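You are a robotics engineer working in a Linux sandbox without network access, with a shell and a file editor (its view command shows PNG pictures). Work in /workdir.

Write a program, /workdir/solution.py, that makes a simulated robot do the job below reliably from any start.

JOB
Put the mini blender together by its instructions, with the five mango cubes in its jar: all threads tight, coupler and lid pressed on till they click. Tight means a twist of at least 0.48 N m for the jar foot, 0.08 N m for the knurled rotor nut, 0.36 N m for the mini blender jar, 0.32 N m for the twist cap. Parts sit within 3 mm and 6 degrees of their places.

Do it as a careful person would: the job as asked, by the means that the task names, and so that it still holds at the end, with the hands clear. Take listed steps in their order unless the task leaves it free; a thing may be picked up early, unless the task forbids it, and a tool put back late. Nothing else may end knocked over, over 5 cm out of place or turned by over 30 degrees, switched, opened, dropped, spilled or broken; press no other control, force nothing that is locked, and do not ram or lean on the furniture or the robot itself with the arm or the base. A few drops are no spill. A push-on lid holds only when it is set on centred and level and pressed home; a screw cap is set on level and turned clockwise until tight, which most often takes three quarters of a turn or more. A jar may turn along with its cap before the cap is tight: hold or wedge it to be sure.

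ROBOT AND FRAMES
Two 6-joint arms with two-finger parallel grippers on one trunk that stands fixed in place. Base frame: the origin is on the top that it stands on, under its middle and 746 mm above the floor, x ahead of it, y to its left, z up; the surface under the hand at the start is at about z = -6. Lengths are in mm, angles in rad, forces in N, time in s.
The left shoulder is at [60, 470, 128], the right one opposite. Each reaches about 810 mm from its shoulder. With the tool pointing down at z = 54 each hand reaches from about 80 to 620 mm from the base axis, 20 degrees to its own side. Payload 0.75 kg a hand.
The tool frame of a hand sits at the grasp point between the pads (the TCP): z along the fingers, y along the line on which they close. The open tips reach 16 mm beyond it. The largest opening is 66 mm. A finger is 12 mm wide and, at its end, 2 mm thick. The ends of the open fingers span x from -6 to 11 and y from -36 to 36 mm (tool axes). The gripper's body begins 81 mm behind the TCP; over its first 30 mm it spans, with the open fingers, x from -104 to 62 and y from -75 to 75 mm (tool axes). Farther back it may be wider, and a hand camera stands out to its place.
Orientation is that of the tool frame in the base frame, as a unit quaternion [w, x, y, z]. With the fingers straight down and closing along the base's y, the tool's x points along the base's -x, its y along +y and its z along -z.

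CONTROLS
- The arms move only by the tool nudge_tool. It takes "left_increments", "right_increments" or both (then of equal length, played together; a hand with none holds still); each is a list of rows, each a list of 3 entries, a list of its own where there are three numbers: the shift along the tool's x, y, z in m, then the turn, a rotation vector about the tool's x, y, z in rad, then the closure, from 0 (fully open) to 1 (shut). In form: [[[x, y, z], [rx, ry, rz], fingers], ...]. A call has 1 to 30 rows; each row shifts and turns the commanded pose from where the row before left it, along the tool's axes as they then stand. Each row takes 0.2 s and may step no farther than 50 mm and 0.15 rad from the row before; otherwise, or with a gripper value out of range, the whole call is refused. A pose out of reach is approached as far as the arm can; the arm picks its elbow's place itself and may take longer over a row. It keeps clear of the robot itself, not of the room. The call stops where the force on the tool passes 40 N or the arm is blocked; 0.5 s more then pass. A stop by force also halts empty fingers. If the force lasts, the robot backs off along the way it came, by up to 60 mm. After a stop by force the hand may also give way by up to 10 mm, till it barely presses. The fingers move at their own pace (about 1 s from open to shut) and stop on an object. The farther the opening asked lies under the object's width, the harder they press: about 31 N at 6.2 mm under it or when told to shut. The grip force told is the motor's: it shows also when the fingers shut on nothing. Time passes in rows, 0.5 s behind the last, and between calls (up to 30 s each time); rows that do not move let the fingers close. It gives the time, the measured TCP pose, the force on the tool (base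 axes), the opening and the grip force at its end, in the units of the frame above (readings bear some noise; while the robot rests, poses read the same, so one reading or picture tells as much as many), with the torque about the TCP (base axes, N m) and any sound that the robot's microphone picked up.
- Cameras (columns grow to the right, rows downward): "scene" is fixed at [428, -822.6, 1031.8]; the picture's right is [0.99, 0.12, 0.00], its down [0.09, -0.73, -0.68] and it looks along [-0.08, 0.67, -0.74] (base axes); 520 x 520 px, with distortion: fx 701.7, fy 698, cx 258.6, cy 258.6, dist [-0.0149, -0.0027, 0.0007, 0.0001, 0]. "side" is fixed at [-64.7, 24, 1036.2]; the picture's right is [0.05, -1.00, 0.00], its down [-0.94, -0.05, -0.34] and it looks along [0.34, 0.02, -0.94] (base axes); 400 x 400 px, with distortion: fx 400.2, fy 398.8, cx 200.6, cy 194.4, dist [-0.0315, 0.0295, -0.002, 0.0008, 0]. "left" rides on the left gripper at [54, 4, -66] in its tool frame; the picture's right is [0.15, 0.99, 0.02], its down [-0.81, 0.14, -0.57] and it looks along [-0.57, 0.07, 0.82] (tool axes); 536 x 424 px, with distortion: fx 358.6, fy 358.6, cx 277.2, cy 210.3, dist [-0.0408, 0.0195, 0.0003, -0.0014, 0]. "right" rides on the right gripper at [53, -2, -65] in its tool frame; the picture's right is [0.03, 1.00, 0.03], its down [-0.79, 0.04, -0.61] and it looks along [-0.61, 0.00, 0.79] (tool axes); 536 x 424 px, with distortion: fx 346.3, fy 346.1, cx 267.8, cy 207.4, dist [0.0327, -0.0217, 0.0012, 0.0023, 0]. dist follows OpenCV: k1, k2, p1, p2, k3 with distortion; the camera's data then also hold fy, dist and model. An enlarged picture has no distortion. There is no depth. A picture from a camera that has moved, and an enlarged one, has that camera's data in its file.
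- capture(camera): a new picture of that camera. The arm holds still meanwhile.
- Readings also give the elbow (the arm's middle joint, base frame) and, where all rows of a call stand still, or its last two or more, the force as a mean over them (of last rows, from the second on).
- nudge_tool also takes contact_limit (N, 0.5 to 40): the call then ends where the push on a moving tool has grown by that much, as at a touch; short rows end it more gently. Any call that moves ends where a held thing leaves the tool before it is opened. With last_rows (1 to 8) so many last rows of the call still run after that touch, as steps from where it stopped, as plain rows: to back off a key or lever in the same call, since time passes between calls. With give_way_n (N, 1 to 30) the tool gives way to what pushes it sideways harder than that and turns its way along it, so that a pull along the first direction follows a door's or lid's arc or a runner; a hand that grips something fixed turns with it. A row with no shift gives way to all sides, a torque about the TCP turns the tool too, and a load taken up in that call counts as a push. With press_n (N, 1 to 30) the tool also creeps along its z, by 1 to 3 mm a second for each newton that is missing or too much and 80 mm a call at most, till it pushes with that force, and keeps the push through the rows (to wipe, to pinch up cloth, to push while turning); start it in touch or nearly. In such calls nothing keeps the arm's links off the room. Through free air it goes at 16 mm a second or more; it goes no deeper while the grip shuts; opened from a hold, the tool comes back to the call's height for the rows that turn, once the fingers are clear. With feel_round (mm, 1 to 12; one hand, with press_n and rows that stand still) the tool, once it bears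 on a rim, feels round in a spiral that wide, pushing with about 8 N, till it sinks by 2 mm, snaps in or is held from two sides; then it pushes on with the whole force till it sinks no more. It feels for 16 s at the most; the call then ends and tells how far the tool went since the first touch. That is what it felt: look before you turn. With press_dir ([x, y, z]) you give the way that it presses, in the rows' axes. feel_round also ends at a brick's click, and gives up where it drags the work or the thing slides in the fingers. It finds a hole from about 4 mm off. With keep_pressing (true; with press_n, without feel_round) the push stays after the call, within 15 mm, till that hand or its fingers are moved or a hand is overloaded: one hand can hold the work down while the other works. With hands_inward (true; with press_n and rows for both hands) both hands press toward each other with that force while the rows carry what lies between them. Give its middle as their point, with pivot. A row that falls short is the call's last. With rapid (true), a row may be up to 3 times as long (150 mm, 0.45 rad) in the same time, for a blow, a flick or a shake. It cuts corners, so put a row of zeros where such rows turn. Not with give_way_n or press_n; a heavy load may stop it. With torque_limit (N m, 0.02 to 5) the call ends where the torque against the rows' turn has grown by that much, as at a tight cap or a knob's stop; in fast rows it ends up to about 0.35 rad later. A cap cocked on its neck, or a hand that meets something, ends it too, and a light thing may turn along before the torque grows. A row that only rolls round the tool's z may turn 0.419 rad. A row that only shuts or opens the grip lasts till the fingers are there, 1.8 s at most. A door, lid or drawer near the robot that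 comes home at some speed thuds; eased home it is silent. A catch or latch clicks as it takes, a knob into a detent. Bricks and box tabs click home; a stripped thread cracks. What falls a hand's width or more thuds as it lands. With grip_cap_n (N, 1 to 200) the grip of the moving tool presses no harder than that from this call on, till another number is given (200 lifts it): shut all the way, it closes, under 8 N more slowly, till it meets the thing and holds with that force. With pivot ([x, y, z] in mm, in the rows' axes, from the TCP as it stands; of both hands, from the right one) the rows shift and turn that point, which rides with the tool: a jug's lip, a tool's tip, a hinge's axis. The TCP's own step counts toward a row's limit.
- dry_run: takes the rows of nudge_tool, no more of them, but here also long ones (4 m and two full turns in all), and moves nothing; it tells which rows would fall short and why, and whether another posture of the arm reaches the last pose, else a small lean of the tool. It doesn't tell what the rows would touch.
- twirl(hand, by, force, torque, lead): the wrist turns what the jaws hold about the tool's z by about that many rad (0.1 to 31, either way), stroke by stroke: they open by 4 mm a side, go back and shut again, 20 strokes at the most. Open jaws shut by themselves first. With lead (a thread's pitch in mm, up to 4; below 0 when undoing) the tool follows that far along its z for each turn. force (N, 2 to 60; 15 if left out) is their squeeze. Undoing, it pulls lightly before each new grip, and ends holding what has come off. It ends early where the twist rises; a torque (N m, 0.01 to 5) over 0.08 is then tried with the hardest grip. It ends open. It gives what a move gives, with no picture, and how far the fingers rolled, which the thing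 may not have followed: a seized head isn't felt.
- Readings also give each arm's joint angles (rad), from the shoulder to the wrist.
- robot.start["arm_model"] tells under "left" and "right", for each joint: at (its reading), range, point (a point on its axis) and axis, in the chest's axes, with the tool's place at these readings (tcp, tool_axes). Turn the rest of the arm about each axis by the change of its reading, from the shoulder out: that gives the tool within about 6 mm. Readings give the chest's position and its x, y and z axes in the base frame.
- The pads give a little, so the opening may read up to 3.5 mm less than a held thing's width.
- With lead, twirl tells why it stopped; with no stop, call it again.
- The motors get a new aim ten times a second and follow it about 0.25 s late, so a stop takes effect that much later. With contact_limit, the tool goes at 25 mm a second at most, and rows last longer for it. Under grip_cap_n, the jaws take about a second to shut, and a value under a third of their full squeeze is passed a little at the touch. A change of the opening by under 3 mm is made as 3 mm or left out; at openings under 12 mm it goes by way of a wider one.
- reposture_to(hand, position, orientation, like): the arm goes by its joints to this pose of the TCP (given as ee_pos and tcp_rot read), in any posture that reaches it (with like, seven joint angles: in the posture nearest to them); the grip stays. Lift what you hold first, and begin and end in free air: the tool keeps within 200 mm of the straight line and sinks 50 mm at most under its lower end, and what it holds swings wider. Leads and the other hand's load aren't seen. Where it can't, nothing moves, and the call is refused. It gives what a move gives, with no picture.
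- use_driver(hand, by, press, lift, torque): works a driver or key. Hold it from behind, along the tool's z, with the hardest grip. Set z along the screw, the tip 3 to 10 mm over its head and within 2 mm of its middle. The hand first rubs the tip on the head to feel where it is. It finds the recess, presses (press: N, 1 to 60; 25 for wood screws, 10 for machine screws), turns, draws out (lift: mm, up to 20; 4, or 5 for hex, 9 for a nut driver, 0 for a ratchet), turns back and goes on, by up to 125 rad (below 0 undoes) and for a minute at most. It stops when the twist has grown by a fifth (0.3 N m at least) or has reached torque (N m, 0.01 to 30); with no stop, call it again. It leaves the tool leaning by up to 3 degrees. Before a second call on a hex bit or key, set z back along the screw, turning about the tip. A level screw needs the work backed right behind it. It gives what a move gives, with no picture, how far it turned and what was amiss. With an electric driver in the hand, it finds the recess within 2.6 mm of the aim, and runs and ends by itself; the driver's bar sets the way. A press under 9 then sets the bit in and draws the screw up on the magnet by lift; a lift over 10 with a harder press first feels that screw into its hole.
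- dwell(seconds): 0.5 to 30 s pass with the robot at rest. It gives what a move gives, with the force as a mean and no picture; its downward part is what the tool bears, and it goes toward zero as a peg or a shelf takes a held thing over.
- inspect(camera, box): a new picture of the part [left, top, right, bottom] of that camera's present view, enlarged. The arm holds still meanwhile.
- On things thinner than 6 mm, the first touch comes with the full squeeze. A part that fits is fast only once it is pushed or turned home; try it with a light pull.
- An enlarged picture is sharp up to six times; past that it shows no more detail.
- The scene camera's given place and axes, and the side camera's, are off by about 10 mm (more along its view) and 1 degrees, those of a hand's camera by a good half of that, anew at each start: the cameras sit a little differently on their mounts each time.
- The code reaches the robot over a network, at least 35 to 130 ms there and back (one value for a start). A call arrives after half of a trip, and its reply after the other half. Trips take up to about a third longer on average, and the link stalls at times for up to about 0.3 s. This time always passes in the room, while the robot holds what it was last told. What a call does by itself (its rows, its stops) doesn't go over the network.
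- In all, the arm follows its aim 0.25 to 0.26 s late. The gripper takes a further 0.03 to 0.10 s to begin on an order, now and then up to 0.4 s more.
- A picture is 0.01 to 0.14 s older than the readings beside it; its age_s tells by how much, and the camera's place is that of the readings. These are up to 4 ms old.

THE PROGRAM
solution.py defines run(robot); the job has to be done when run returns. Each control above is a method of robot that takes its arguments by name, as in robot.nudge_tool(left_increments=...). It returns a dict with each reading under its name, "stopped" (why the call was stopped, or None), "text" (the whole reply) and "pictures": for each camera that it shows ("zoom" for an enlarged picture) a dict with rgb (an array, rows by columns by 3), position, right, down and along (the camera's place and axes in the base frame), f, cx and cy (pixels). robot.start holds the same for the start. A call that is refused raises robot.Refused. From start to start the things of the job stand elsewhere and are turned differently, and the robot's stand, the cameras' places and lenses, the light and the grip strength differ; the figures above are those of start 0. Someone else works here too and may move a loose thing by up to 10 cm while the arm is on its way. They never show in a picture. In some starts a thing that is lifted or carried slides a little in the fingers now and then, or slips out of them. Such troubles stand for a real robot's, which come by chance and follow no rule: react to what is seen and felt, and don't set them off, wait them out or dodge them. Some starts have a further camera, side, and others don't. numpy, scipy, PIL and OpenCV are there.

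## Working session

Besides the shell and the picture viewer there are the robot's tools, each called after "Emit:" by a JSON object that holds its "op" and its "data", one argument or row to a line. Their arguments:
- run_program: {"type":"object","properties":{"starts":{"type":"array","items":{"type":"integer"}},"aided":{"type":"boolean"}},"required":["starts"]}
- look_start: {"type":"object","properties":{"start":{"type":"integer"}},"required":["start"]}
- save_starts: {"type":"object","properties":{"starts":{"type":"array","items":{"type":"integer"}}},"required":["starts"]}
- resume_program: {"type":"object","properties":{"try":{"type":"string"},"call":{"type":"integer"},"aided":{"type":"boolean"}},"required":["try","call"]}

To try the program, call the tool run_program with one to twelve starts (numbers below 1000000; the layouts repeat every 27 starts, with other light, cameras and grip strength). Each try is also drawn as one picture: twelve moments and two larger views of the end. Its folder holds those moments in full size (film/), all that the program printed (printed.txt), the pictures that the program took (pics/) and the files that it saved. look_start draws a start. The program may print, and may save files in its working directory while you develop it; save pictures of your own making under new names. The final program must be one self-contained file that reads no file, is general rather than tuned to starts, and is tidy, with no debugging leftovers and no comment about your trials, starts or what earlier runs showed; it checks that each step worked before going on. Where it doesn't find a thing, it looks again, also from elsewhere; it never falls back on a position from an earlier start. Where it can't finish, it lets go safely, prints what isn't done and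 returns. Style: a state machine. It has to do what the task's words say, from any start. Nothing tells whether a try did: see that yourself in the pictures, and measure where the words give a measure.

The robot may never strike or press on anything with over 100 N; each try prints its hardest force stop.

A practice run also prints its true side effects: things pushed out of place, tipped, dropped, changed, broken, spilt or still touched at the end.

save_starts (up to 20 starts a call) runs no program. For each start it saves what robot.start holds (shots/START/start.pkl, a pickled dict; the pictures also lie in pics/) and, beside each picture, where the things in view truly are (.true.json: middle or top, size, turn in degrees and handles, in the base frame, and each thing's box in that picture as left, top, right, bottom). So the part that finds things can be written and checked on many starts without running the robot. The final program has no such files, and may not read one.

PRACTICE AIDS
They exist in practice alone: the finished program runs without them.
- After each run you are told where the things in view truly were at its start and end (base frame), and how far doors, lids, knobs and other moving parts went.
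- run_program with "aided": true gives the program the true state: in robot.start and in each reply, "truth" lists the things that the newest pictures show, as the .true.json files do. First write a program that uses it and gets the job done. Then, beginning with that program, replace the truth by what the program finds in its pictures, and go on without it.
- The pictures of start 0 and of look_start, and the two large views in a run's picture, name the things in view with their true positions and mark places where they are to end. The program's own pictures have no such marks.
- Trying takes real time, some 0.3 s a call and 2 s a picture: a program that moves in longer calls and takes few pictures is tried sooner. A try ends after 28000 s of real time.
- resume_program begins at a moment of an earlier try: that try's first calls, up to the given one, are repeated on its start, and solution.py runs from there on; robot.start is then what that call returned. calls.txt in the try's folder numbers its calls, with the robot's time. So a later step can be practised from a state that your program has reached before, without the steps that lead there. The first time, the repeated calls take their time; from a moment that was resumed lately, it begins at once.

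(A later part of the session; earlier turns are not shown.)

```bash
cd /workdir && cat src/p00_head.py src/p10_vision.py
```

```text
"""Assemble the mini blender with two arms, guided by the hand cameras."""
from typing import NamedTuple

import cv2
import numpy as np
from scipy.linalg import block_diag
from scipy.spatial import ConvexHull
from scipy.spatial.transform import Rotation

HANDS = ("left", "right")
X_AXIS, Y_AXIS, UP = np.eye(3)


# ---------------------------------------------------------------- geometry (mm, rad)

def rot(vector):
    return Rotation.from_rotvec(np.asarray(vector, float)).as_matrix()


def rotvec(matrix):
    return Rotation.from_matrix(matrix).as_rotvec()


def unit(vector):
    return vector / (np.linalg.norm(vector, axis=-1, keepdims=True) + 1e-12)


def wrap(angle, period=2 * np.pi):
    return (angle + period / 2) % period - period / 2


def bearing(vector):
    return np.arctan2(vector[1], vector[0])


def heading(angle):
    return np.array([np.cos(angle), np.sin(angle), 0.0])


def pose(rotation=None, position=(0, 0, 0)):
    frame = np.eye(4)
    frame[:3, 3] = position
    if rotation is not None:
        frame[:3, :3] = rotation
    return frame


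def inverse(frame):
    return pose(frame[:3, :3].T, -frame[:3, :3].T @ frame[:3, 3])


def apply(frame, points):
    return np.asarray(points, float) @ frame[:3, :3].T + frame[:3, 3]


def shift(x=0.0, y=0.0, z=0.0):
    return pose(None, (x, y, z))


def spin(angle):
    return pose(rot(angle * UP))


def motion(twist):
    """The small motion with this shift and rotation vector."""
    return pose(rot(twist[3:]), twist[:3])


def twist_of(frame):
    return np.r_[frame[:3, 3], rotvec(frame[:3, :3])]


def swing(start, end):
    """The shortest rotation that takes one direction to another."""
    normal = np.cross(start, end)
    return rot(unit(normal) * np.arctan2(np.linalg.norm(normal), start @ end))


def tilt_of(frame):
    return np.arccos(np.clip(frame[2, 2], -1, 1))


def upright(frame):
    return pose(swing(frame[:3, 2], UP) @ frame[:3, :3], frame[:3, 3])


# ---------------------------------------------------------------- fitting shapes to pictures

# What an edge looks like: the colour channel that grows across it, from inside to outside.
LIGHTER, REDDER, WARMER = np.eye(3)
ANY = np.zeros(3)
OPPONENT = np.array([[1 / 3, 1, 0.5], [1 / 3, -1, 0.5], [1 / 3, 0, -1]], np.float32)


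class View:
    """A picture with its camera; frame is where the camera is believed to be."""

    def __init__(self, picture):
        self.rgb = picture["rgb"]
        axes = np.array([picture["right"], picture["down"], picture["along"]]).T
        self.frame = pose(rot(rotvec(axes)), picture["position"])
        self.focal = np.array([picture["f"], picture.get("fy", picture["f"])])
        self.centre = np.array([picture["cx"], picture["cy"]])
        self.dist = np.asarray(picture.get("dist", np.zeros(5)), float)
        self.size = np.array(self.rgb.shape[1::-1])
        self.blockers, self.camera, self.joints, self.tool = [], None, None, None
        self.colours = self.rgb.astype(np.float32) + 20
        self._blurred = {}

    @property
    def eye(self):
        return self.frame[:3, 3]

    def pixels(self, points):
        local = (points - self.eye) @ self.frame[:3, :3]
        depth = np.maximum(local[..., 2], 1.0)
        x, y = local[..., 0] / depth, local[..., 1] / depth
        k1, k2, p1, p2, k3 = self.dist
        r2 = np.minimum(x * x + y * y, 2.0)
        gain = 1 + r2 * (k1 + r2 * (k2 + r2 * k3))
        flat = [x * gain + 2 * p1 * x * y + p2 * (r2 + 2 * x * x),
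                y * gain + 2 * p2 * x * y + p1 * (r2 + 2 * y * y)]
        return np.stack(flat, -1) * self.focal + self.centre

    def on_level(self, pixel, height):
        """Where the ray through a pixel meets a level plane."""
        flat = (np.asarray(pixel, float) - self.centre) / self.focal
        flat = cv2.undistortPoints(flat.reshape(1, 1, 2), np.eye(3), self.dist).ravel()
        ray = self.frame[:3, :3] @ np.r_[flat, 1]
        return self.eye + ray * (height - self.eye[2]) / ray[2]

    def density(self, point):
        """Pixels per millimetre at a point."""
        return self.focal[0] / max((point - self.eye) @ self.frame[:3, 2], 30.0)

    def holds(self, pixels, margin=2):
        return np.all((pixels > margin) & (pixels < self.size - 1 - margin), axis=-1)

    def sees(self, points):
        clear = self.holds(self.pixels(points))
        for body, frame in self.blockers:
            back = inverse(frame)
            clear &= ~body.hides(apply(back, points), apply(back, self.eye))
        return clear

    def sample(self, pixels, blur):
        """The colour channels at an array of pixels (rows by columns by 2)."""
        step = round(2 * np.log2(max(blur, 0.7)))
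        if step not in self._blurred:
            self._blurred[step] = cv2.GaussianBlur(self.colours, (0, 0), 2 ** (step / 2))
        return cv2.remap(self._blurred[step], np.clip(pixels, -9, 9999).astype(np.float32), None,
                         cv2.INTER_LINEAR, borderMode=cv2.BORDER_REPLICATE)


class Block:
    """A convex body that hides what lies behind it."""

    def __init__(self, corners, margin=0.0):
        self.faces = ConvexHull(corners).equations - [0, 0, 0, margin]

    def hides(self, points, eye):
        outside = points @ self.faces[:, :3].T + self.faces[:, 3]
        rate = (eye - points) @ self.faces[:, :3].T + 1e-9
        enter = np.where(rate < 0, -outside / rate, 0).max(1)
        leave = np.where(rate > 0, -outside / rate, 1).min(1)
        return np.maximum(enter, 0) < leave


class Shape(NamedTuple):
    """The edges of a part that is round about its z axis, with the origin at its bottom.

    profile: (r, z) corners of its section, which hide edges behind them
    rings:   (r, z, look) circles
    flanks:  (r, z, r, z, look) stretches of wall whose outline shows
    lines:   (start, end, look) straight edges; outside is to their right, seen from above
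    rods:    (start, end, radius, look) round bars whose outline shows
    blocks:  convex bodies that hide edges behind them
    """

    profile: tuple = ()
    rings: tuple = ()
    flanks: tuple = ()
    lines: tuple = ()
    rods: tuple = ()
    blocks: tuple = ()
    scale: float = 1.0

    def sized(self, scale):
        return Shape(*self[:-1], scale)

    def hides(self, points, eye):
        points, eye = points / self.scale, eye / self.scale
        hidden = np.zeros(len(points), bool)
        for block in self.blocks:
            hidden |= block.hides(points, eye)
        ray = unit(eye - points)
        for (r0, z0), (r1, z1) in zip(self.profile, self.profile[1:]):
            z1 += 1e-3 * (z1 == z0)
            slope = (r1 - r0) / (z1 - z0)
            radius, growth = r0 + slope * (points[:, 2] - z0), slope * ray[:, 2]
            a = (ray[:, :2] ** 2).sum(1) - growth ** 2 + 1e-12
            b = (points[:, :2] * ray[:, :2]).sum(1) - radius * growth
            square = b * b - a * ((points[:, :2] ** 2).sum(1) - radius ** 2)
            for sign in (-1, 1):
                way = (-b + sign * np.sqrt(np.abs(square))) / a
                z = points[:, 2] + way * ray[:, 2]
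                hidden |= (square > 0) & (way > 0.8) & ((z - z0) * (z - z1) <= 0)
        return hidden

    def edges(self, eye):
        """Points on the edges seen from the eye: positions, tangents, looks and edge numbers."""
        pieces = []
        for r, z, look in self.rings:
            angle = np.linspace(0, 2 * np.pi, int(np.clip(20 * np.sqrt(r), 24, 130)), endpoint=False)
            cos, sin = np.cos(angle), np.sin(angle)
            pieces.append((np.c_[r * cos, r * sin, z + 0 * cos], np.c_[-sin, cos, 0 * cos], look))
        lines, near = list(self.lines), eye / self.scale
        for r0, z0, r1, z1, look in self.flanks:
            ratio = (r0 + (r1 - r0) * (near[2] - z0) / (z1 - z0)) / (np.hypot(*near[:2]) + 1e-9)
            for side in (-1, 1) if abs(ratio) < 0.8 else ():
                out = heading(bearing(near) + side * np.arccos(ratio))
                lines.append((*[r0 * out + z0 * UP, r1 * out + z1 * UP][::side], look))
        for start, end, radius, look in self.rods:
            out = radius * unit(np.cross(np.subtract(end, start), near - start))
            lines += [(start + out, end + out, look), (end - out, start - out, look)]
        for start, end, look in lines:
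            run = np.subtract(end, start, dtype=float)
            count = int(np.clip(np.linalg.norm(run), 3, 24))
            along = (np.arange(count)[:, None] + 1) / (count + 1)
            pieces.append((start + along * run, np.tile(unit(run), (count, 1)), look))
        number = np.repeat(np.arange(len(pieces)), [len(piece[0]) for piece in pieces])
        points = np.vstack([piece[0] for piece in pieces]) * self.scale
        tangents = np.vstack([piece[1] for piece in pieces])
        looks = np.array([piece[2] for piece in pieces])[number]
        shown = ~self.hides(points, eye)
        return points[shown], tangents[shown], looks[shown], number[shown]


class Trace:
    """The visible edges of a shape at a pose, as they fall in a view."""

    def __init__(self, view, shape, frame):
        edges = shape.edges(apply(inverse(frame), view.eye))
        shown = view.sees(apply(frame, edges[0]))
        self.local, tangents, self.looks, self.number = (column[shown] for column in edges)
        self.view, self.frame, self.share = view, frame, shown.mean()
        self.points = apply(frame, self.local)
        self.pixels = view.pixels(self.points)
        ahead = unit(view.pixels(apply(frame, self.local + 0.1 * tangents)) - self.pixels)
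        self.normals = np.c_[-ahead[:, 1], ahead[:, 0]]

    def rates(self):
        """How far each edge point moves outward in the picture per unit of the shape's twist."""
        steps = [axis + 0 * self.local for axis in np.eye(3)] + [np.cross(axis, self.local) for axis in np.eye(3)]
        moved = self.view.pixels(apply(self.frame, self.local + 1e-3 * np.array(steps)))
        return 1e3 * ((moved - self.pixels) * self.normals).sum(2).T

    def contrast(self, change):
        """The strength of colour changes (edge points by any by 3) as each edge expects them."""
        signed = np.einsum("nkc,nc->nk", change, self.looks)
        return np.where(self.looks.any(1)[:, None], signed, np.linalg.norm(change, axis=2))

    def nearest_edges(self, reach, faint):
        """For each point the offset of the likeliest edge within reach (px), and its weight."""
        step = max(0.5, reach / 10)
        offsets = np.arange(-round(reach / step) - 2, round(reach / step) + 3) * step
        colours = self.view.sample(self.pixels[:, None] + offsets[:, None] * self.normals[:, None], step)
        change = np.gradient(colours, axis=1) / colours.mean(1, keepdims=True) @ OPPONENT * max(1, 1 / step)
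        mixed = 2 * change
        for way in (-1, 1):
            joined = np.roll(self.number, way) == self.number
            mixed += np.where(joined[:, None, None], np.roll(change, way, 0), change)
        strength = self.contrast(mixed / 4)
        before, here, after = strength[:, :-2], strength[:, 1:-1], strength[:, 2:]
        merit = np.sqrt(np.maximum(here, 0)) * (here >= before) * (here >= after)
        merit *= np.exp(-(offsets[1:-1] / reach) ** 2)
        best = np.arange(len(merit)), merit.argmax(1)
        bend = np.maximum(2 * here[best] - before[best] - after[best], 1e-9)
        fine = np.clip((after[best] - before[best]) / (2 * bend), -0.5, 0.5)
        weight = (merit[best] > 0) * here[best] ** 2 / (here[best] ** 2 + faint ** 2)
        return offsets[1:-1][best[1]] + fine * step, weight

    def agreement(self, shifts, blur, faint):
        """How well the edges match the picture (up to 1) with the shape moved by each shift."""
        pixels = self.view.pixels(self.points[:, None] + shifts)
        across = self.normals[:, None] * max(blur, 1.0)
        along = across[..., ::-1] * [1, -1]
        ratios = (self.view.sample(pixels + way, blur) / self.view.sample(pixels - way, blur) for way in (across, along))
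        out, side = (self.contrast(np.log(ratio) @ OPPONENT) / 2 for ratio in ratios)
        match = (out * np.abs(out) - side ** 2 * ~self.looks.any(1)[:, None]) / (out ** 2 + side ** 2 + faint ** 2)
        return (match * self.view.holds(pixels)).mean(0)


class Fit:
    """A pose found in a view, with its information matrix and the share of edges that bear it out."""

    def __init__(self, frame, information, support=0.0, share=0.0, height=0.0):
        self.frame, self.information, self.support = frame, information, support
        self.share, self.height = share, height     # of the edges in view: their share and mean height


def fit(view, shape, guess, spread, reach=3.0, faint=0.01, anchor=None):
    """Pull a shape onto the edges within reach (mm); spread is how far its twist may stray from the anchor."""
    frame, anchor = guess, guess if anchor is None else anchor
    prior = np.diag(1 / np.square(spread)) if np.ndim(spread) == 1 else np.linalg.inv(spread)
    for remaining in (1, 0.8, 0.6, 0.4, 0.25, 0.15, 0, 0):
        trace = Trace(view, shape, frame)
        if len(trace.points) < 12:
            return Fit(guess, np.zeros((6, 6)))
        density = view.density(trace.points.mean(0))
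        span = max(remaining * reach * density, 0.5 * density, 2.0)
        offset, weight = trace.nearest_edges(span, faint)
        rates, strayed, step = trace.rates(), twist_of(inverse(anchor) @ frame), np.zeros(6)
        for width in (1.0, 0.6, 0.4, 0.3):
            agree = weight / (1 + ((offset - rates @ step) / (width * span)) ** 2) ** 2
            weighted = rates.T * agree / (0.5 * span) ** 2
            step = np.linalg.solve(weighted @ rates + prior, weighted @ offset - prior @ strayed)
        frame = frame @ motion(step)
    support = np.mean(weight * (np.abs(offset - rates @ step) < 0.4 * span))
    return Fit(frame, weighted @ rates, support, trace.share, trace.local[:, 2].mean())


def grid(radius, step):
    """Points of a square grid within a circle."""
    line = np.arange(-(radius // step), radius // step + 1) * step
    points = np.stack(np.meshgrid(line, line), -1).reshape(-1, 2)
    return points[np.hypot(*points.T) <= radius]


def search(view, shape, guesses, shifts, step, faint=0.01, count=3):
    """The best few separate poses among the guesses moved by the shifts, with their scores."""
    found = []
    for guess in guesses:
        trace = Trace(view, shape, guess)
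        if len(trace.points) < 12:
            continue
        blur = 0.6 * step * view.density(trace.points.mean(0))
        score = np.concatenate([trace.agreement(chunk, blur, faint)
                                for chunk in np.array_split(shifts, len(shifts) // 2000 + 1)])
        for _ in range(count):
            best = score.argmax()
            found.append((score[best], shift(*shifts[best]) @ guess))
            score[np.linalg.norm(shifts - shifts[best], axis=1) < 2.5 * step] = -1
    return sorted(found, key=lambda item: -item[0])[:count]
```

```bash
cd /workdir && cat src/p20_shapes.py src/p30_arm.py
```

```text
# ---------------------------------------------------------------- the parts at their mean size

def strip(start, end, half_width, heights, turn=0.0, sides=(0, 1, 2, 3), look=ANY):
    """The sides of a rectangle that runs outward along x, turned about z."""
    corners = apply(spin(turn), [(start, -half_width, heights[0]), (end, -half_width, heights[1]),
                                 (end, half_width, heights[1]), (start, half_width, heights[0])])
    return [(corners[i], corners[(i + 1) % 4], look) for i in sides]


def cuboid(low, high):
    return np.stack(np.meshgrid(*zip(low, high)), -1).reshape(-1, 3).astype(float)


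SHAPES = {
    "base": Shape(
        profile=[(0, 84.6), (35.9, 84.6), (37.9, 96.2), (43.8, 96.2), (45.1, 84.6), (52, 83), (58, 72),
                 (61.7, 55), (67.3, 18), (67.3, 8)],
        rings=[(43.8, 96.2, ANY), (37.9, 96.2, ANY), (45.1, 84.6, LIGHTER), (35.9, 84.6, -LIGHTER),
               (3.65, 92.1, REDDER), (67.3, 8, ANY)]),
    "coupler": Shape(
        profile=[(0, 11.9), (12.5, 11.9), (12.5, 0)],
        rings=[(12.5, 11.9, ANY), (12.5, 0, ANY)],
        lines=[line for k in range(6) for line in strip(5.35, 11.95, 1.37, (15.25, 15.25), k * np.pi / 3)]),
    "foot": Shape(
        profile=[(0, 50), (2.9, 49), (2.9, 25), (7.4, 25), (7.4, 22.2), (37, 22.2), (37, 33), (38.7, 37.5),
                 (40.9, 37.5), (40.5, 17), (35.6, 11), (35.6, 0)],
        rings=[(40.9, 37.5, ANY), (38.7, 37.5, ANY), (28.9, 22.2, -LIGHTER), (7.4, 25, ANY), (40.5, 17, ANY),
               (35.6, 0, LIGHTER)],
        flanks=[(2.9, 27, 2.9, 48, ANY)]),
    "rotor": Shape(
        profile=[(3.3, 15.4), (8.7, 15.4), (8.7, 0)],
        rings=[(8.7, 15.4, ANY), (3.3, 15.4, LIGHTER)],
        lines=[line for turn in (0, np.pi) for line in strip(8.7, 24.3, 3.55, (8.6, 13.8), turn, (0, 1, 2))
               + strip(8.7, 25.8, 3.55, (2.2, 2.2), turn + np.pi / 2, (0, 1, 2))]),
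    "nut": Shape(
        profile=[(0, 15.9), (5.2, 15.9), (8.9, 13.3), (9.1, 0)],
        rings=[(8.9, 13.3, ANY), (5.2, 15.9, ANY), (9.1, 0, ANY)],
        flanks=[(9.1, 0, 8.9, 13.3, ANY)]),
    "ring": Shape(
        profile=[(30.1, 0), (30.1, 4), (36.2, 4), (36.2, 0)],
        rings=[(36.2, 4, ANY), (36.2, 0, -WARMER), (30.1, 4, ANY), (30.1, 0, WARMER)]),
    "filled foot": Shape(
        profile=[(0, 58.8), (5.5, 58.8), (9, 54.5), (9, 22.2), (30.1, 22.2), (30.1, 27.1), (37, 27.1), (37, 33),
                 (39, 37.5), (41.3, 37.5), (40.5, 17)],
        rings=[(41.3, 37.5, ANY), (39, 37.5, ANY), (30.1, 27.1, WARMER), (36.3, 27.1, -WARMER), (9, 54.5, ANY),
               (5.5, 58.8, ANY), (29.15, 22.2, -LIGHTER)]),
    "jar": Shape(
        rings=[(44.25, 130, -LIGHTER), (41.35, 130, LIGHTER), (35.6, 0, ANY), (32.5, 0, ANY)],
        flanks=[(42.2, 40, 44.25, 128, ANY)],
        rods=[((47, 0, 113), (62, 0, 113), 6, LIGHTER), ((76.4, 0, 98), (76.4, 0, 72), 6, LIGHTER),
              ((62, 0, 55.3), (47, 0, 55.3), 6, LIGHTER)]),
    "lid": Shape(
        profile=[(21.9, 5), (21.9, 30.8), (26.5, 30.8), (26.8, 14.4), (47.13, 14.4), (47.13, 9.9), (40, 9.9), (40, 0)],
        rings=[(47.13, 14.4, ANY), (47.13, 9.9, LIGHTER), (26.5, 30.8, ANY), (21.9, 30.8, ANY), (26.8, 14.4, ANY)]),
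    "cap": Shape(
        rings=[(25, 13.5, -LIGHTER), (19.9, 10.3, -LIGHTER)],
        lines=[line for z in (14.5, 26.8) for line in strip(-23, 23, 4, (z, z), look=-LIGHTER)],
        blocks=[Block(cuboid((-22.5, -3.6, 15), (22.5, 3.6, 26.5)))]),
}


def finger_corners(opening, side):
    """One finger in the tool frame: four corners each at its tip, 40 mm back, and its root."""
    sections = [(16, -1.1, 8.65, -0.25, 1.3), (-24, -16.2, 16.75, 4.1, 18.7), (-60, -30, 24, 8, 34)]
    return np.array([(x, side * (y + opening / 2), z) for z, x0, x1, y0, y1 in sections
                     for x, y in ((x0, y0), (x1, y0), (x1, y1), (x0, y1))])


def fingers_outline(opening):
    """The fingers' outline as the hand's own camera sees it."""
    lines = []
    for side in (1, -1):
        chain = finger_corners(opening, side)[[6, 2, 1, 0, 4]][::side]
        lines += [(start, end, LIGHTER) for start, end in zip(chain, chain[1:])]
    return Shape(lines=lines)


def fingers_body(opening):
    return Shape(blocks=[Block(finger_corners(opening, side), 1.0) for side in (1, -1)])
# ---------------------------------------------------------------- the arms

OPENING = 66.0
TIP = np.array([3.8, 0.0, 16.0])                                    # between the fingertips, tool frame
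FLANGE = np.array([[0, 0, 1], [0, 1, 0], [-1, 0, 0]], float)        # tool axes on the last link
FRICTION = np.array([0.3, 1.7, 0.9, 0.07, 0.24, 0.04])              # N m, from the shoulder out
STIFFNESS = np.array([70, 235, 235, 70, 70, 9.5])                   # N m per rad
STILL = [0.0, 0.0, 0.0]


def tool_axes(yaw, lean=0.0):
    """Fingers down and closing level, the camera looking toward yaw, the tips swung that way by lean."""
    return rot(yaw * UP) @ rot(-lean * Y_AXIS) @ np.diag([-1.0, 1.0, -1.0])


def tool_at(tip, axes):
    return pose(axes, tip - axes @ TIP)


class Trouble(Exception):
    """A step did not go as it should."""


class Link:
    """The robot and its newest readings."""

    def __init__(self, robot):
        self.robot = robot
        self.readings = {key: value for key, value in robot.start.items() if key != "pictures"}
        self.heard = ""

    def call(self, control, **arguments):
        try:
            reply = getattr(self.robot, control)(**arguments)
        except self.robot.Refused as refusal:
            raise Trouble(f"{control} was refused: {refusal}") from None
        self.readings.update({key: value for key, value in reply.items() if key != "pictures"})
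        self.heard += " ".join(str(value) for key, value in reply.items() if "sound" in key or "heard" in key)
        return reply


class Arm:
    """One arm. Its joint angles are those that the motors report; poses are where the tool truly is."""

    def __init__(self, link, name):
        self.link, self.name = link, name
        model = link.readings["arm_model"][name]
        shoulder, elbow, wrist = np.array(model["point"])[[1, 3, 5]]
        self.shoulder = shoulder + link.readings["chest position"]
        self.lengths = np.linalg.norm([elbow - shoulder, wrist - elbow, model["tcp"] - wrist], axis=1)
        self.errors = np.zeros(9)           # of the six joints' zeros and of the shoulder's place
        self.aim = self.joints              # where the joints would come to rest in free air
        self.departure = self.joints        # where they stood before the last move
        self.side = np.zeros(6)             # the way each joint was last driven
        self.lead = np.zeros(6)             # how far the command lies beyond the aim, to push
        self.closure = 0.0

    def reading(self, what):
        return np.array(self.link.readings[f"{self.name}_{what}"], float)

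    @property
    def read_pose(self):
        rotation = Rotation.from_quat(np.roll(self.reading("tcp_rot"), -1)).as_matrix()
        return pose(rotation, self.reading("ee_pos"))

    @property
    def joints(self):
        return self.backward(self.read_pose)

    @property
    def frame(self):
        return self.true_pose(self.joints)

    @property
    def opening(self):
        return float(self.reading("opening"))

    def links(self, joints):
        """The frame behind each joint."""
        frames, frame = [], shift(*self.shoulder)
        turns = rot(np.array([UP, Y_AXIS, Y_AXIS, X_AXIS, Y_AXIS, X_AXIS]) * joints[:, None])
        for turn, length in zip(turns, (0, 0, self.lengths[0], self.lengths[1], 0, self.lengths[2])):
            frame = frame @ pose(turn, (length, 0, 0))
            frames.append(frame)
        return frames

    def forward(self, joints):
        return self.links(joints)[-1] @ pose(FLANGE)

    def backward(self, frame):
        """Joint angles for a pose, elbow up; out of reach, the elbow comes out straight."""
        upper, fore, hand = self.lengths
        wrist = frame[:3, 3] - hand * frame[:3, 2] - self.shoulder
        elbow = np.arccos(np.clip((wrist @ wrist - upper ** 2 - fore ** 2) / (2 * upper * fore), -1, 1))
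        pitch = -np.arctan2(wrist[2], np.hypot(*wrist[:2]))
        pitch -= np.arctan2(fore * np.sin(elbow), upper + fore * np.cos(elbow))
        rest = (rot(bearing(wrist) * UP) @ rot((pitch + elbow) * Y_AXIS)).T @ frame[:3, :3] @ FLANGE.T
        return np.array([bearing(wrist), pitch, elbow, np.arctan2(rest[1, 0], -rest[2, 0]),
                         np.arccos(np.clip(rest[0, 0], -1, 1)), np.arctan2(rest[0, 1], rest[0, 2])])

    def jacobian(self, joints, point):
        frames = self.links(joints)
        axes = np.array([frame[:3, k] for frame, k in zip(frames, (2, 1, 1, 0, 1, 0))])
        return np.vstack([np.cross(axes, point - np.array(frames)[:, :3, 3]).T, axes.T])

    def true_pose(self, joints, errors=None):
        errors = self.errors if errors is None else errors
        return shift(*errors[6:]) @ self.forward(joints + errors[:6])

    def joints_for(self, frame):
        return self.backward(shift(*-self.errors[6:]) @ frame) - self.errors[:6]

    def leeway(self, frame):
        """How far (rad) a pose keeps the joints from their ends and from awkward postures."""
        joints = self.joints_for(frame)
        low = [-2.2, -1.88, 0.4, -1.4, 0.3, -2.92]
        high = [2.2, -0.2, 2.65, 1.4, 2.12, 2.92]
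        return min((joints - low).min(), (high - joints).min())

    @staticmethod
    def slack(joints):
        """How far each joint sags, and how far its friction holds it back."""
        load = 0.306 * np.cos(joints[1]) + 0.2 * np.cos(joints[1] + joints[2])
        return (np.array([0, 0.002 + 0.038 * load, 0.009, 0, 0, 0]),
                np.array([0.002, 0.001 + 0.03 * abs(load), 0.0065, 0.0028, 0.0028, 0.0028]))

    @property
    def command(self):
        sag, play = self.slack(self.aim)
        return self.forward(self.aim - sag + self.side * play + self.lead)

    def anchor(self):
        """After a move through free air, take the joints to be where the command puts them."""
        joints, play = self.joints, self.slack(self.aim)[1]
        side = self.side + (self.aim - joints) / play
        went = np.sign(np.round((joints - self.departure) / 0.002))
        self.side = np.where(went, went * np.clip(side * went, 0.4, 1.1), np.clip(side, -2, 2))
        self.aim = joints

    def send(self, path, rest=1, eager=1000.0, press=0.0, at=STILL, **options):
        """Drive to these joint angles one after the other, pressing down (N) at a point.

        Returns why the arm stopped, if it did."""
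        rows, self.departure = [], self.joints
        for joints in path:
            way = joints - self.aim
            more = -press / 1000 * self.jacobian(joints + self.errors[:6], at)[2] / STIFFNESS - self.lead
            rates = [self.jacobian(via, self.forward(via)[:3, 3]) @ (way + more) for via in np.linspace(self.aim, joints, 3)]
            count = int((np.linalg.norm(np.reshape(rates, (-1, 2, 3)), axis=2) / [26, 0.1]).max()) + 1
            for _ in range(count):
                before, self.aim, self.lead = self.command, self.aim + way / count, self.lead + more / count
                self.side = np.clip(self.side + np.clip(eager * way, -1.3, 1.3),
                                    np.minimum(self.side, -1), np.maximum(self.side, 1))
                step = twist_of(inverse(before) @ self.command)
                rows.append([(step[:3] / 1000).tolist(), step[3:].tolist(), self.closure])
        rows += [[STILL, STILL, self.closure]] * rest
        for first in range(0, len(rows), 30):
            reply = self.link.call("nudge_tool", **{f"{self.name}_increments": rows[first:first + 30]}, **options)
            if reply["stopped"]:
                self.aim, self.lead = self.joints, np.zeros(6)
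                return reply["stopped"]
        return None

    def line(self, start, goal, step):
        """Joint angles along a straight way from some joint angles to a pose."""
        end, begin = self.joints_for(goal), self.true_pose(start)
        count = int(max(np.linalg.norm(goal[:3, 3] - begin[:3, 3]) / step, np.abs(end - start).max() / 0.09)) + 1
        shares = np.arange(1, count + 1) / count
        return [self.joints_for(pose(self.true_pose(start + share * (end - start))[:3, :3],
                                     begin[:3, 3] + share * (goal[:3, 3] - begin[:3, 3]))) for share in shares]

    def move(self, *goals, step=26.0, **options):
        path = [self.aim]
        for goal in goals:
            path += self.line(path[-1], goal, step)
        return self.send(path[1:], **options)

    def miss(self, goal):
        """The shift of the fingertips and the turn that would take the tool to a pose."""
        frame = self.frame
        return np.r_[apply(goal, TIP) - apply(frame, TIP), rotvec(goal[:3, :3] @ frame[:3, :3].T)]

    def settle(self, goal, across=0.6, height=1.5, turn=0.015, tries=10):
        """In free air, correct the tool's pose till it is within these bounds, reversing few joints."""
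        bounds = np.array([across, across, height, turn, turn, turn])
        for _ in range(tries):
            self.anchor()
            miss = self.miss(goal) / bounds
            if max(np.hypot(*miss[:2]), abs(miss[2]), np.linalg.norm(miss[3:])) < 1:
                return True
            rates = self.jacobian(self.aim, apply(goal, TIP)) / bounds[:, None]
            way = np.linalg.solve(rates, miss)
            moving = np.ones(6, bool)
            for joint in np.argsort(np.abs(way)):
                fewer = moving & (np.arange(6) != joint)
                trial = np.linalg.lstsq(rates * fewer, miss, rcond=None)[0]
                if way[joint] * self.side[joint] < 0 and np.linalg.norm(rates @ trial - miss) < 0.6:
                    moving, way = fewer, trial
            self.send([self.aim + 0.4 * way, self.aim + 0.8 * way], rest=0)
        return False

    def load(self):
        """The force (N) and torque (N m) on the tool, less what looks like the joints' friction."""
        joints = self.joints
        rates = self.jacobian(joints, self.links(joints)[4][:3, 3])
        blur = np.linalg.inv(block_diag(rates[:3, :3] / 1000, rates[3:, 3:])).T * FRICTION
        likely = np.diag([2.5, 2.5, 50, 0.15, 0.15, 3]) ** 2
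        return likely @ np.linalg.solve(likely + blur @ blur.T, np.r_[self.reading("wrist_force"), self.reading("torque")])

    def twist(self, centre):
        """The torque (N m) with which the work resists a clockwise turn about an upright axis."""
        load = self.load()
        return load[5] + np.cross(self.frame[:3, 3] - centre, load[:3])[2] / 1000

    def relax(self):
        """Take the push off whatever the hand bears on, without moving."""
        self.send(np.linspace(self.aim, self.joints, 4)[1:], eager=0)

    def grip(self, opening, force=200):
        self.closure = float(np.clip(1 - opening / OPENING, 0, 1))
        self.send([], rest=3, grip_cap_n=force)
```

```bash
cd /workdir && cat src/p40_survey.py tools/dev.py tools/build.sh exp/common.py
```

```text
# ---------------------------------------------------------------- cameras and self-calibration

class Camera:
    """A fixed camera, or one that rides on an arm."""

    def __init__(self, link, name, picture, arm=None):
        self.link, self.name, self.arm = link, name, arm
        self.lens = View(picture)
        self.given = self.lens.frame if arm is None else inverse(arm.read_pose) @ self.lens.frame
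        self.mount = self.given             # in the tool frame, or the base frame for a fixed camera
        self.errors = np.zeros(6)

    def place(self, joints, errors=None, arm_errors=None):
        fix = motion(self.errors if errors is None else errors)
        return self.mount @ fix if self.arm is None else self.arm.true_pose(joints, arm_errors) @ fix @ self.mount

    def look(self, points=None):
        """A new view: the whole picture, or the part around some points, enlarged."""
        if points is None:
            picture = self.link.call("capture", camera=self.name)["pictures"][self.name]
        else:
            picture = self.link.call("inspect", camera=self.name, box=self.box(points))["pictures"]["zoom"]
        view = View(picture)
        view.camera = self
        view.joints = self.arm and self.arm.backward(view.frame @ inverse(self.given))
        view.frame = self.place(view.joints)
        if self.arm:
            view.tool = self.arm.true_pose(view.joints)
            view.blockers.append((fingers_body(self.arm.opening), view.tool))
        return view

    def box(self, points):
        self.lens.frame = self.place(self.arm and self.arm.joints)
        size = self.lens.size
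        pixels = np.clip(self.lens.pixels(points), 0, size)
        half = size / 2 * np.clip((np.ptp(pixels, axis=0) / size).max(), 1 / 6, 1)
        middle = np.clip((pixels.min(0) + pixels.max(0)) / 2, half, size - half)
        return [int(round(edge)) for edge in np.r_[middle - half, middle + half]]

    def find_mount(self):
        """Place a hand's camera by the outline of its open fingers; returns the covariance left, or None."""
        view = self.look()
        view.frame, view.blockers = self.given, []
        outline, spread = fingers_outline(self.arm.opening), np.array([5, 5, 8, 0.007, 0.007, 0.007])
        depths = [shift(*depth * view.frame[:3, 2]) for depth in np.arange(-27, 28, 3)]
        starts = search(view, outline, depths, grid(18, 1) @ view.frame[:3, :2].T, 1, 0.03, 6)
        best = max((fit(view, outline, start, spread, anchor=np.eye(4)) for _, start in starts),
                   key=lambda found: found.support)
        if best.support < 0.88:
            return None
        self.mount = inverse(best.frame) @ self.given
        return np.linalg.inv(best.information / 4 + np.diag(spread ** -2.0)) + np.diag([0.3, 0.1, 0.3, 0, 0, 0]) ** 2


class Survey:
    """Least squares over all sightings of upright parts, for the errors of the arms and cameras,
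    the size of the parts and the places where they stand."""

    def __init__(self, cameras):
        self.cameras, self.sightings, self.slots = cameras, [], {}
        self.values, self.expected, self.prior = np.zeros(0), np.zeros(0), np.zeros((0, 0))
        self.unknown("scale", [1.0], np.diag([0.025]) ** 2)
        for camera in cameras.values():
            if camera.arm:
                self.unknown(camera.arm, np.zeros(9), np.diag([0.014, 0.008, 0.01, 0.05, 0.05, 0.05, 3, 3, 2]) ** 2)
            else:
                self.unknown(camera, np.zeros(6), np.diag([10, 10, 18, 0.015, 0.015, 0.015]) ** 2)

    def unknown(self, key, value, covariance):
        self.slots[key] = len(self.values) + np.arange(len(value))
        self.values, self.expected = np.r_[self.values, value], np.r_[self.expected, value]
        self.prior = np.pad(self.prior, (0, len(value)))
        self.prior[-len(value):, -len(value):] = np.linalg.inv(covariance)

    def __getitem__(self, key):
        return self.values[self.slots[key]]

    @property
    def scale(self):
        return self["scale"][0]

    @staticmethod
    def misfit(sighting, values):
        """How far a sighted part is from standing upright at its landmark."""
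        seen = sighting["seen"]
        camera = sighting["camera"].place(sighting["joints"], values[4:10], values[10:])
        frame = camera @ pose(seen[:3, :3], seen[:3, 3] * values[0])
        return twist_of(inverse(frame) @ pose(upright(frame)[:3, :3], values[1:4]))[:5]

    def linearise(self, sighting):
        values = self.values[sighting["slots"]]
        here = self.misfit(sighting, values)
        sighting["rates"] = np.array([self.misfit(sighting, values + 1e-5 * axis) - here
                                      for axis in np.eye(len(values))]).T / 1e-5

    def add(self, landmark, view, found):
        """Take in a fit of a part that has not moved since the landmark was named; False if it does not agree."""
        if landmark not in self.slots:
            self.unknown(landmark, found.frame[:3, 3], np.eye(3) * 100 ** 2)
        camera, seen = view.camera, inverse(view.frame) @ found.frame
        keys = ["scale", landmark, camera] + [camera.arm] * bool(camera.arm)
        lever = np.eye(5)
        lever[0, 4], lever[1, 3] = -found.height, found.height
        noise = 4 * np.linalg.inv(found.information + np.diag([1e-4, 1e-4, 1e-4, 1, 1, 1e3]))[:5, :5]
        noise += lever @ np.diag([0.3, 0.3, 0.4, 0.004, 0.004]) ** 2 @ lever.T
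        ray = seen[:3, 3] @ seen[:3, :3]
        noise[:3, :3] += np.outer(ray, ray) * 0.003 ** 2
        sighting = dict(camera=camera, joints=view.joints, seen=pose(seen[:3, :3], seen[:3, 3] / self.scale),
                        slots=np.concatenate([self.slots[key] for key in keys]), weight=np.linalg.inv(noise))
        self.linearise(sighting)
        doubt = np.linalg.inv(self.normal_equations()[0])[np.ix_(sighting["slots"], sighting["slots"])]
        misfit = self.misfit(sighting, self.values[sighting["slots"]])
        if misfit @ np.linalg.solve(sighting["rates"] @ doubt @ sighting["rates"].T + noise, misfit) > 40:
            return False
        self.sightings.append(sighting)
        self.solve()
        self.linearise(sighting)
        return True

    def normal_equations(self):
        matrix, pull = self.prior.copy(), self.prior @ (self.expected - self.values)
        for sighting in self.sightings:
            slots, rates = sighting["slots"], sighting["rates"]
            misfit = self.misfit(sighting, self.values[slots])
            weight = sighting["weight"] / np.sqrt(1 + misfit @ sighting["weight"] @ misfit / 10)
            matrix[np.ix_(slots, slots)] += rates.T @ weight @ rates
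            pull[slots] -= rates.T @ weight @ misfit
        return matrix, pull

    def solve(self):
        for _ in range(4):
            self.values = self.values + np.linalg.solve(*self.normal_equations())
        for key in self.slots:
            if isinstance(key, (Arm, Camera)):
                key.errors = self[key]


# ---------------------------------------------------------------- DEV HARNESS (not in the final program)
import pickle, sys, os, types, time
np.set_printoptions(precision=2,suppress=True,linewidth=220)
TRUE={'base':'mini blender base','coupler':'drive coupler','foot':'jar foot','rotor':'four-winged rotor','nut':'knurled rotor nut','ring':'sealing ring','jar':'mini blender jar','lid':'mini blender lid','cap':'twist cap','cube':'mango cube'}
class Spy:
    """wraps the robot: counts calls, logs them"""
    def __init__(s,robot,n=0):
        s.r=robot; s.start=robot.start; s.Refused=robot.Refused; s.n=n; s.truth={}; s.note(robot.start); s.f=open('log.pkl','wb')
    def note(s,r):
        for t in r.get('truth') or []: s.truth[t['name']]=t
    def __getattr__(s,name):
        def f(**k):
            r=getattr(s.r,name)(**k); s.n+=1; s.note(r)
            pickle.dump((s.n,name,k,{a:b for a,b in r.items() if a!='pictures'}),s.f); s.f.flush()
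            known=('time_s','left_','right_','chest','truth','pictures','text','stopped','left joints','right joints','stops so far','head pan')
            ex={a:b for a,b in r.items() if not a.startswith(known)}
            if r['stopped'] or (ex and name not in('inspect','capture')): print(f'   [{s.n}] {name}:',r['stopped'] or '',ex or '')
            return r
        return f
SPY=None
def tframe(key):
    t=SPY.truth[TRUE[key]]
    c=np.array(t['centre'],float); c[2]-=t['size'][2]/2; y=np.radians(t['yaw']); c[2]=(c[2]+t['foot_top_z'][0])/2
    if key=='jar': c-=heading(y)*(t['size'][0]-t['size'][1])/2
    return pose(rot(y*UP),c)
def tr(*keys):
    return ' | '.join(f"{k} {[int(v) for v in t['centre']]} yaw {t['yaw']:.0f} tilt {t['tilt']}" for k in keys for t in [SPY.truth.get(TRUE[k])] if t)
class _P(pickle.Pickler):
    def persistent_id(s,o):
        if o is SPY: return 'robot'
        if isinstance(o,(type,types.FunctionType)) and globals().get(o.__name__) is o and o.__module__==_P.__module__: return o.__name__
class _U(pickle.Unpickler):
    def persistent_load(s,p): return SPY if p=='robot' else globals()[p]
def checkpoint(state,tag=''):
    with open(f'ck{SPY.n}.pkl','wb') as f: _P(f).dump(state)
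    print(f'== checkpoint {SPY.n} {tag}')
def begin(robot,run=None,call=0):
    global SPY
    SPY=Spy(robot,call)
    if run: return _U(open(f'/workdir/runs/{run}/ck{call}.pkl','rb')).load()
def draw(view,items,name):
    from PIL import Image
    im=((view.rgb/255.)**.75*255).astype(np.uint8)
    for (shape,frame),col in zip(items,[(0,255,0),(0,255,255),(255,0,255),(255,255,0)]*9):
        for x,y in np.round(Trace(view,shape,frame).pixels-.5).astype(int): im[y:y+2,x:x+2]=col
    os.makedirs('fits',exist_ok=True); Image.fromarray(im).save(f'fits/{SPY.n:04}_{name}.jpg',quality=90)
Arm.lead=np.zeros(6)
#!/bin/bash
# build.sh [main.py] : dev build with harness; no argument: final build
cd /workdir
if [ -n "$1" ]; then cat src/p[0-9]*.py tools/dev.py "$@" > solution.py; else cat src/p[0-9]*.py > solution.py; fi
python3 -m py_compile solution.py && rm -rf __pycache__
class X:
    """experiment state"""
    def __init__(s):
        s.link=Link(SPY); s.arms={h:Arm(s.link,h) for h in HANDS}
        s.cams={n:Camera(s.link,n,p,s.arms.get(n)) for n,p in SPY.start['pictures'].items()}
        s.survey=Survey(s.cams); s.at={}
def shp(x,k): return SHAPES[k].sized(x.survey.scale)
def ball(c,r): return np.array(c)+r*np.vstack([np.eye(3),-np.eye(3)])
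def parked(a): return tool_at(a.shoulder+[250,-np.sign(a.shoulder[1])*60,170],tool_axes(-np.sign(a.shoulder[1])*.3))
def see(x,cam,k,guess,rad=8,tilt=.01,yaw=.2,mark=None,faint=.006,block=()):
    sh=shp(x,k); c=x.cams[cam]; P=apply(guess,sh.edges(np.array([0,0,1e3]))[0])
    v=c.look(np.vstack([P+d for d in ball([0,0,0],rad+3)])); st=max(1,rad/12); v.blockers+=list(block)
    C=search(v,sh,[guess],grid(rad,st)@v.frame[:3,:2].T,st,.01,3)
    F=max((fit(v,sh,g,[rad,rad,rad,tilt,tilt,yaw],2*st,faint,anchor=guess) for _,g in C),key=lambda F:F.support)
    draw(v,[(sh,F.frame)],k); F.view=v
    if mark: F.ok=F.support>.62 and x.survey.add(mark,v,F)
    return F
def viewpose(x,h,P,roll,lean,dist):
    a=x.arms[h]; az=bearing(P-a.shoulder)
    R=rot(-lean*heading(az+np.pi/2))@tool_axes(az+roll)
    m=x.cams[h].mount; d=unit(m[:3,:3]@np.array([0,-.2,1]))
    return pose(R,P-R@(m[:3,3]+d*dist))
def tguess(x,k): return shift(*x.gauge)@tframe(k)
def calibrate(x,hands=HANDS):
    x.gauge=np.zeros(3)
    for h,a in x.arms.items():
        for k in (0,1,-1,2,-2):
            a.move(parked(a)@spin(k)); cov=x.cams[h].find_mount()
            if cov is not None: break
            print('no mount',h,k)
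        x.survey.unknown(x.cams[h],np.zeros(6),cov)
    x.cams['scene'].look()
    mark=lambda k:(k,*SPY.truth[TRUE[k]]['centre'])
    for h in hands:
        n=0; a=x.arms[h]
        for k,z,views in (('base',90,[(0,.4,220),(2.5,.45,190),(1,.35,160),(-1.3,.55,170),(-2.5,.35,150)]),(('foot',30,[(-1.2,0,190),(1.2,0.1,190)]) if h=='left' else ('lid',20,[(-1.2,0,250),(1.2,.1,250)]))):
            for roll,lean,dist in views:
                g=tguess(x,k); T=viewpose(x,h,g[:3,3]+[0,0,z],roll,lean,dist)
                while a.leeway(T)<0 and lean<1: lean+=.05; T=viewpose(x,h,g[:3,3]+[0,0,z],roll,lean,dist)
                if n==5: a.move(shift(0,0,40)@a.frame@shift(0,0,-40))
                a.move(T); G=tguess(x,k); n+=1
                if n<4: G=see(x,h,k,G,48,.2,1e-4).frame
                F=see(x,h,k,G,6 if n<4 else 18,.2,1e-4,mark=mark(k))
                if F.ok: x.gauge=x.survey[mark(k)]-tframe(k)[:3,3]
                if F.support<.7 or not F.ok or n==7: print(h,k,round(F.support,2),F.ok,x.gauge,round(x.survey.scale,4),np.degrees(a.errors[:6]),a.errors[6:])
        a.move(shift(0,0,40)@a.frame@shift(0,0,-40),parked(a))
    for k in('base','foot','lid'):
        F=see(x,'scene',k,tframe(k),36,.1,1e-4,mark=mark(k)); x.at[k]=tguess(x,k)
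def up(T,d): return shift(0,0,d)@T
def at_z(T,z): return up(T,z-apply(T,TIP)[2])
def travel(a,T,z=190):
    def high(T):
        T=at_z(T,max(z,apply(T,TIP)[2])); t=apply(T,TIP)
        for i in range(25):
            if a.joints_for(T)[2]>.4: break
            T=tool_at(t,rot(-.04*heading(bearing(t-a.shoulder)+np.pi/2))@T[:3,:3])
        return T
    a.move(high(a.true_pose(a.aim)),high(T),T)
def inhand(x,h,k,guess,spread=(2,1,3,.08,.15,.2),rad=4):
    a=x.arms[h]; sh=shp(x,k); g=a.frame@guess; P=apply(g,sh.edges(np.array([0,0,1e3]))[0])
    v=x.cams[h].look(np.vstack([P+d for d in ball([0,0,0],rad+3)])); g=v.tool@guess
    R=np.kron(np.eye(2),guess[:3,:3].T); cov=R@np.diag(np.square(spread))@R.T
    C=[(0,g)]+search(v,sh,[shift(*d*unit(g[:3,3]-v.eye))@g for d in(-4,-2,0,2,4)],grid(rad,.7)@v.frame[:3,:2].T,.7,.01,5)
    F=max((fit(v,sh,c,cov,r,.006,anchor=g) for _,c in C for r in (1,3)),key=lambda F:F.support); draw(v,[(sh,F.frame)],'held_'+k)
    H=inverse(v.tool)@F.frame; print('  held',k,'sup',round(F.support,2),'moved',H[:3,3]-guess[:3,3],np.degrees(rotvec(H[:3,:3]@guess[:3,:3].T)),'open',a.opening)
    return H
def pick(x,h,k,grasp,wide,force=200,hover=35,yaw=.2):
    """grasp(frame)->tool pose"""
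    a=x.arms[h]; a.closure=0; travel(a,up(grasp(tguess(x,k)),hover))
    for i in range(2):
        F=see(x,h,k,tguess(x,k),8,yaw=yaw)
        if np.linalg.norm(a.miss(grasp(tguess(x,k)))[:2])<12: break
        travel(a,up(grasp(tguess(x,k)),hover))
    T=grasp(F.frame); print('pick',k,'sup',round(F.support,2),F.frame[:3,3]-tguess(x,k)[:3,3],'leeway',round(a.leeway(T),2))
    a.closure=1-wide/66; a.settle(up(T,hover-10),1,2); a.move(up(T,3),step=5); a.settle(T,.8,1,tries=5); print('  miss',a.miss(T)[:3]); H=inverse(a.frame)@F.frame
    a.grip(0,force); a.send([],rest=3); print('  gripped',a.opening,a.reading('grip_force'),a.miss(T)[:3]); H[1,3]=(inverse(T)@F.frame)[1,3]
    if a.opening<.4 or np.linalg.norm((F.frame-tguess(x,k))[:3,3])>25:
        a.grip(wide); a.move(up(T,80)); x.cams['side'].look(); return pick(x,h,k,grasp,wide,force,hover,yaw)
    a.move(up(T,50),step=8); return inhand(x,h,k,H)
def snap(x,P,r=70,cam='scene',name='snap'):
    v=x.cams[cam].look(ball(P,r)); draw(v,[],name)
def state(x,h,H,seat,tag='',k=()):
    a=x.arms[h]; P=a.frame@H; C=a.true_pose(a.aim)@H
    print(f'[{SPY.n}]',tag,'part',P[:3,3]-seat[:3,3],'tilt',np.degrees(P[:2,2]).round(1),'lag',np.degrees(rotvec(C[:3,:3]@P[:3,:3].T)[2]).round(1),'F',a.load()[:3].round(1),'TW',round(a.twist(seat[:3,3]),2),'o',a.opening,tr(*k))

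def wall(r,z,az,side,lean=0):
    """grip of a wall at azimuth az of a part at the origin; side=+1: camera ahead anticlockwise"""
    return tool_at(r*heading(az)+z*UP,tool_axes(az+side*np.pi/2,lean))
def about(C,ang,dz=0): return shift(*C[:2],dz)@spin(ang)@shift(*-C[:2])
def down(a,P,z,roll=0,lean=0): return tool_at(P[:3,3]+[0,0,z],tool_axes(bearing(P[:3,3]-a.shoulder)+roll,lean))
def bring(x,h,k,H,on,z,T,hover,near):
    a=x.arms[h]; s=x.survey.scale; B=tguess(x,on)
    def goal(B): return pose(upright(T@H)[:3,:3],B[:3,3]+[0,0,z*s])
    travel(a,up(goal(B),hover)@inverse(H),apply(up(goal(B),hover)@inverse(H),TIP)[2]+5)
    H=inhand(x,h,k,H); F=see(x,h,on,B,8,yaw=1e-4,block=[(shp(x,k),a.frame@H)]); print(on,F.support,F.share,F.frame[:3,3]-B[:3,3]); B=F.frame; x.at[on]=B
    seat=goal(B); T=seat@inverse(H); a.move(up(T,near+1),step=6); print('settled',a.settle(up(T,near))); x.H=H; x.seat=seat
    return H,seat,T
def keep(x,v,k,F): 
    pickle.dump(dict(rgb=v.rgb,frame=v.frame,focal=v.focal,centre=v.centre,dist=v.dist,tool=v.tool,opening=v.camera.arm and v.camera.arm.opening,k=k,guess=F,scale=x.survey.scale,truth=dict(SPY.truth),gauge=x.gauge),open(f'view{SPY.n:04}_{k}.pkl','wb'))
def watch(x,h,P,roll,lean,dist,r,k,F):
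    a=x.arms[h]; T=viewpose(x,h,P,roll,lean,dist)
    while a.leeway(T)<0 and lean<1.3: lean+=.05; T=viewpose(x,h,P,roll,lean,dist)
    a.move(T); v=x.cams[h].look(ball(P,r)); keep(x,v,k,F); draw(v,[],'w'); return v
def spread_grip(radius,rim,depth,lean):
    axes=tool_axes(0,lean); c=finger_corners(0,1); P=(np.linspace(c[[2,3]],c[[6,7]],81).reshape(-1,3)-TIP)@axes.T; P=P[P[:,2]<depth]
    off=np.linspace(-radius,radius,161); room=(np.sqrt(np.maximum(radius**2-(P[:,0]+off[:,None])**2,0))-P[:,1]).min(1)
    return tool_at(np.array([off[room.argmax()],0,rim-depth]),axes),2*room.max()
```

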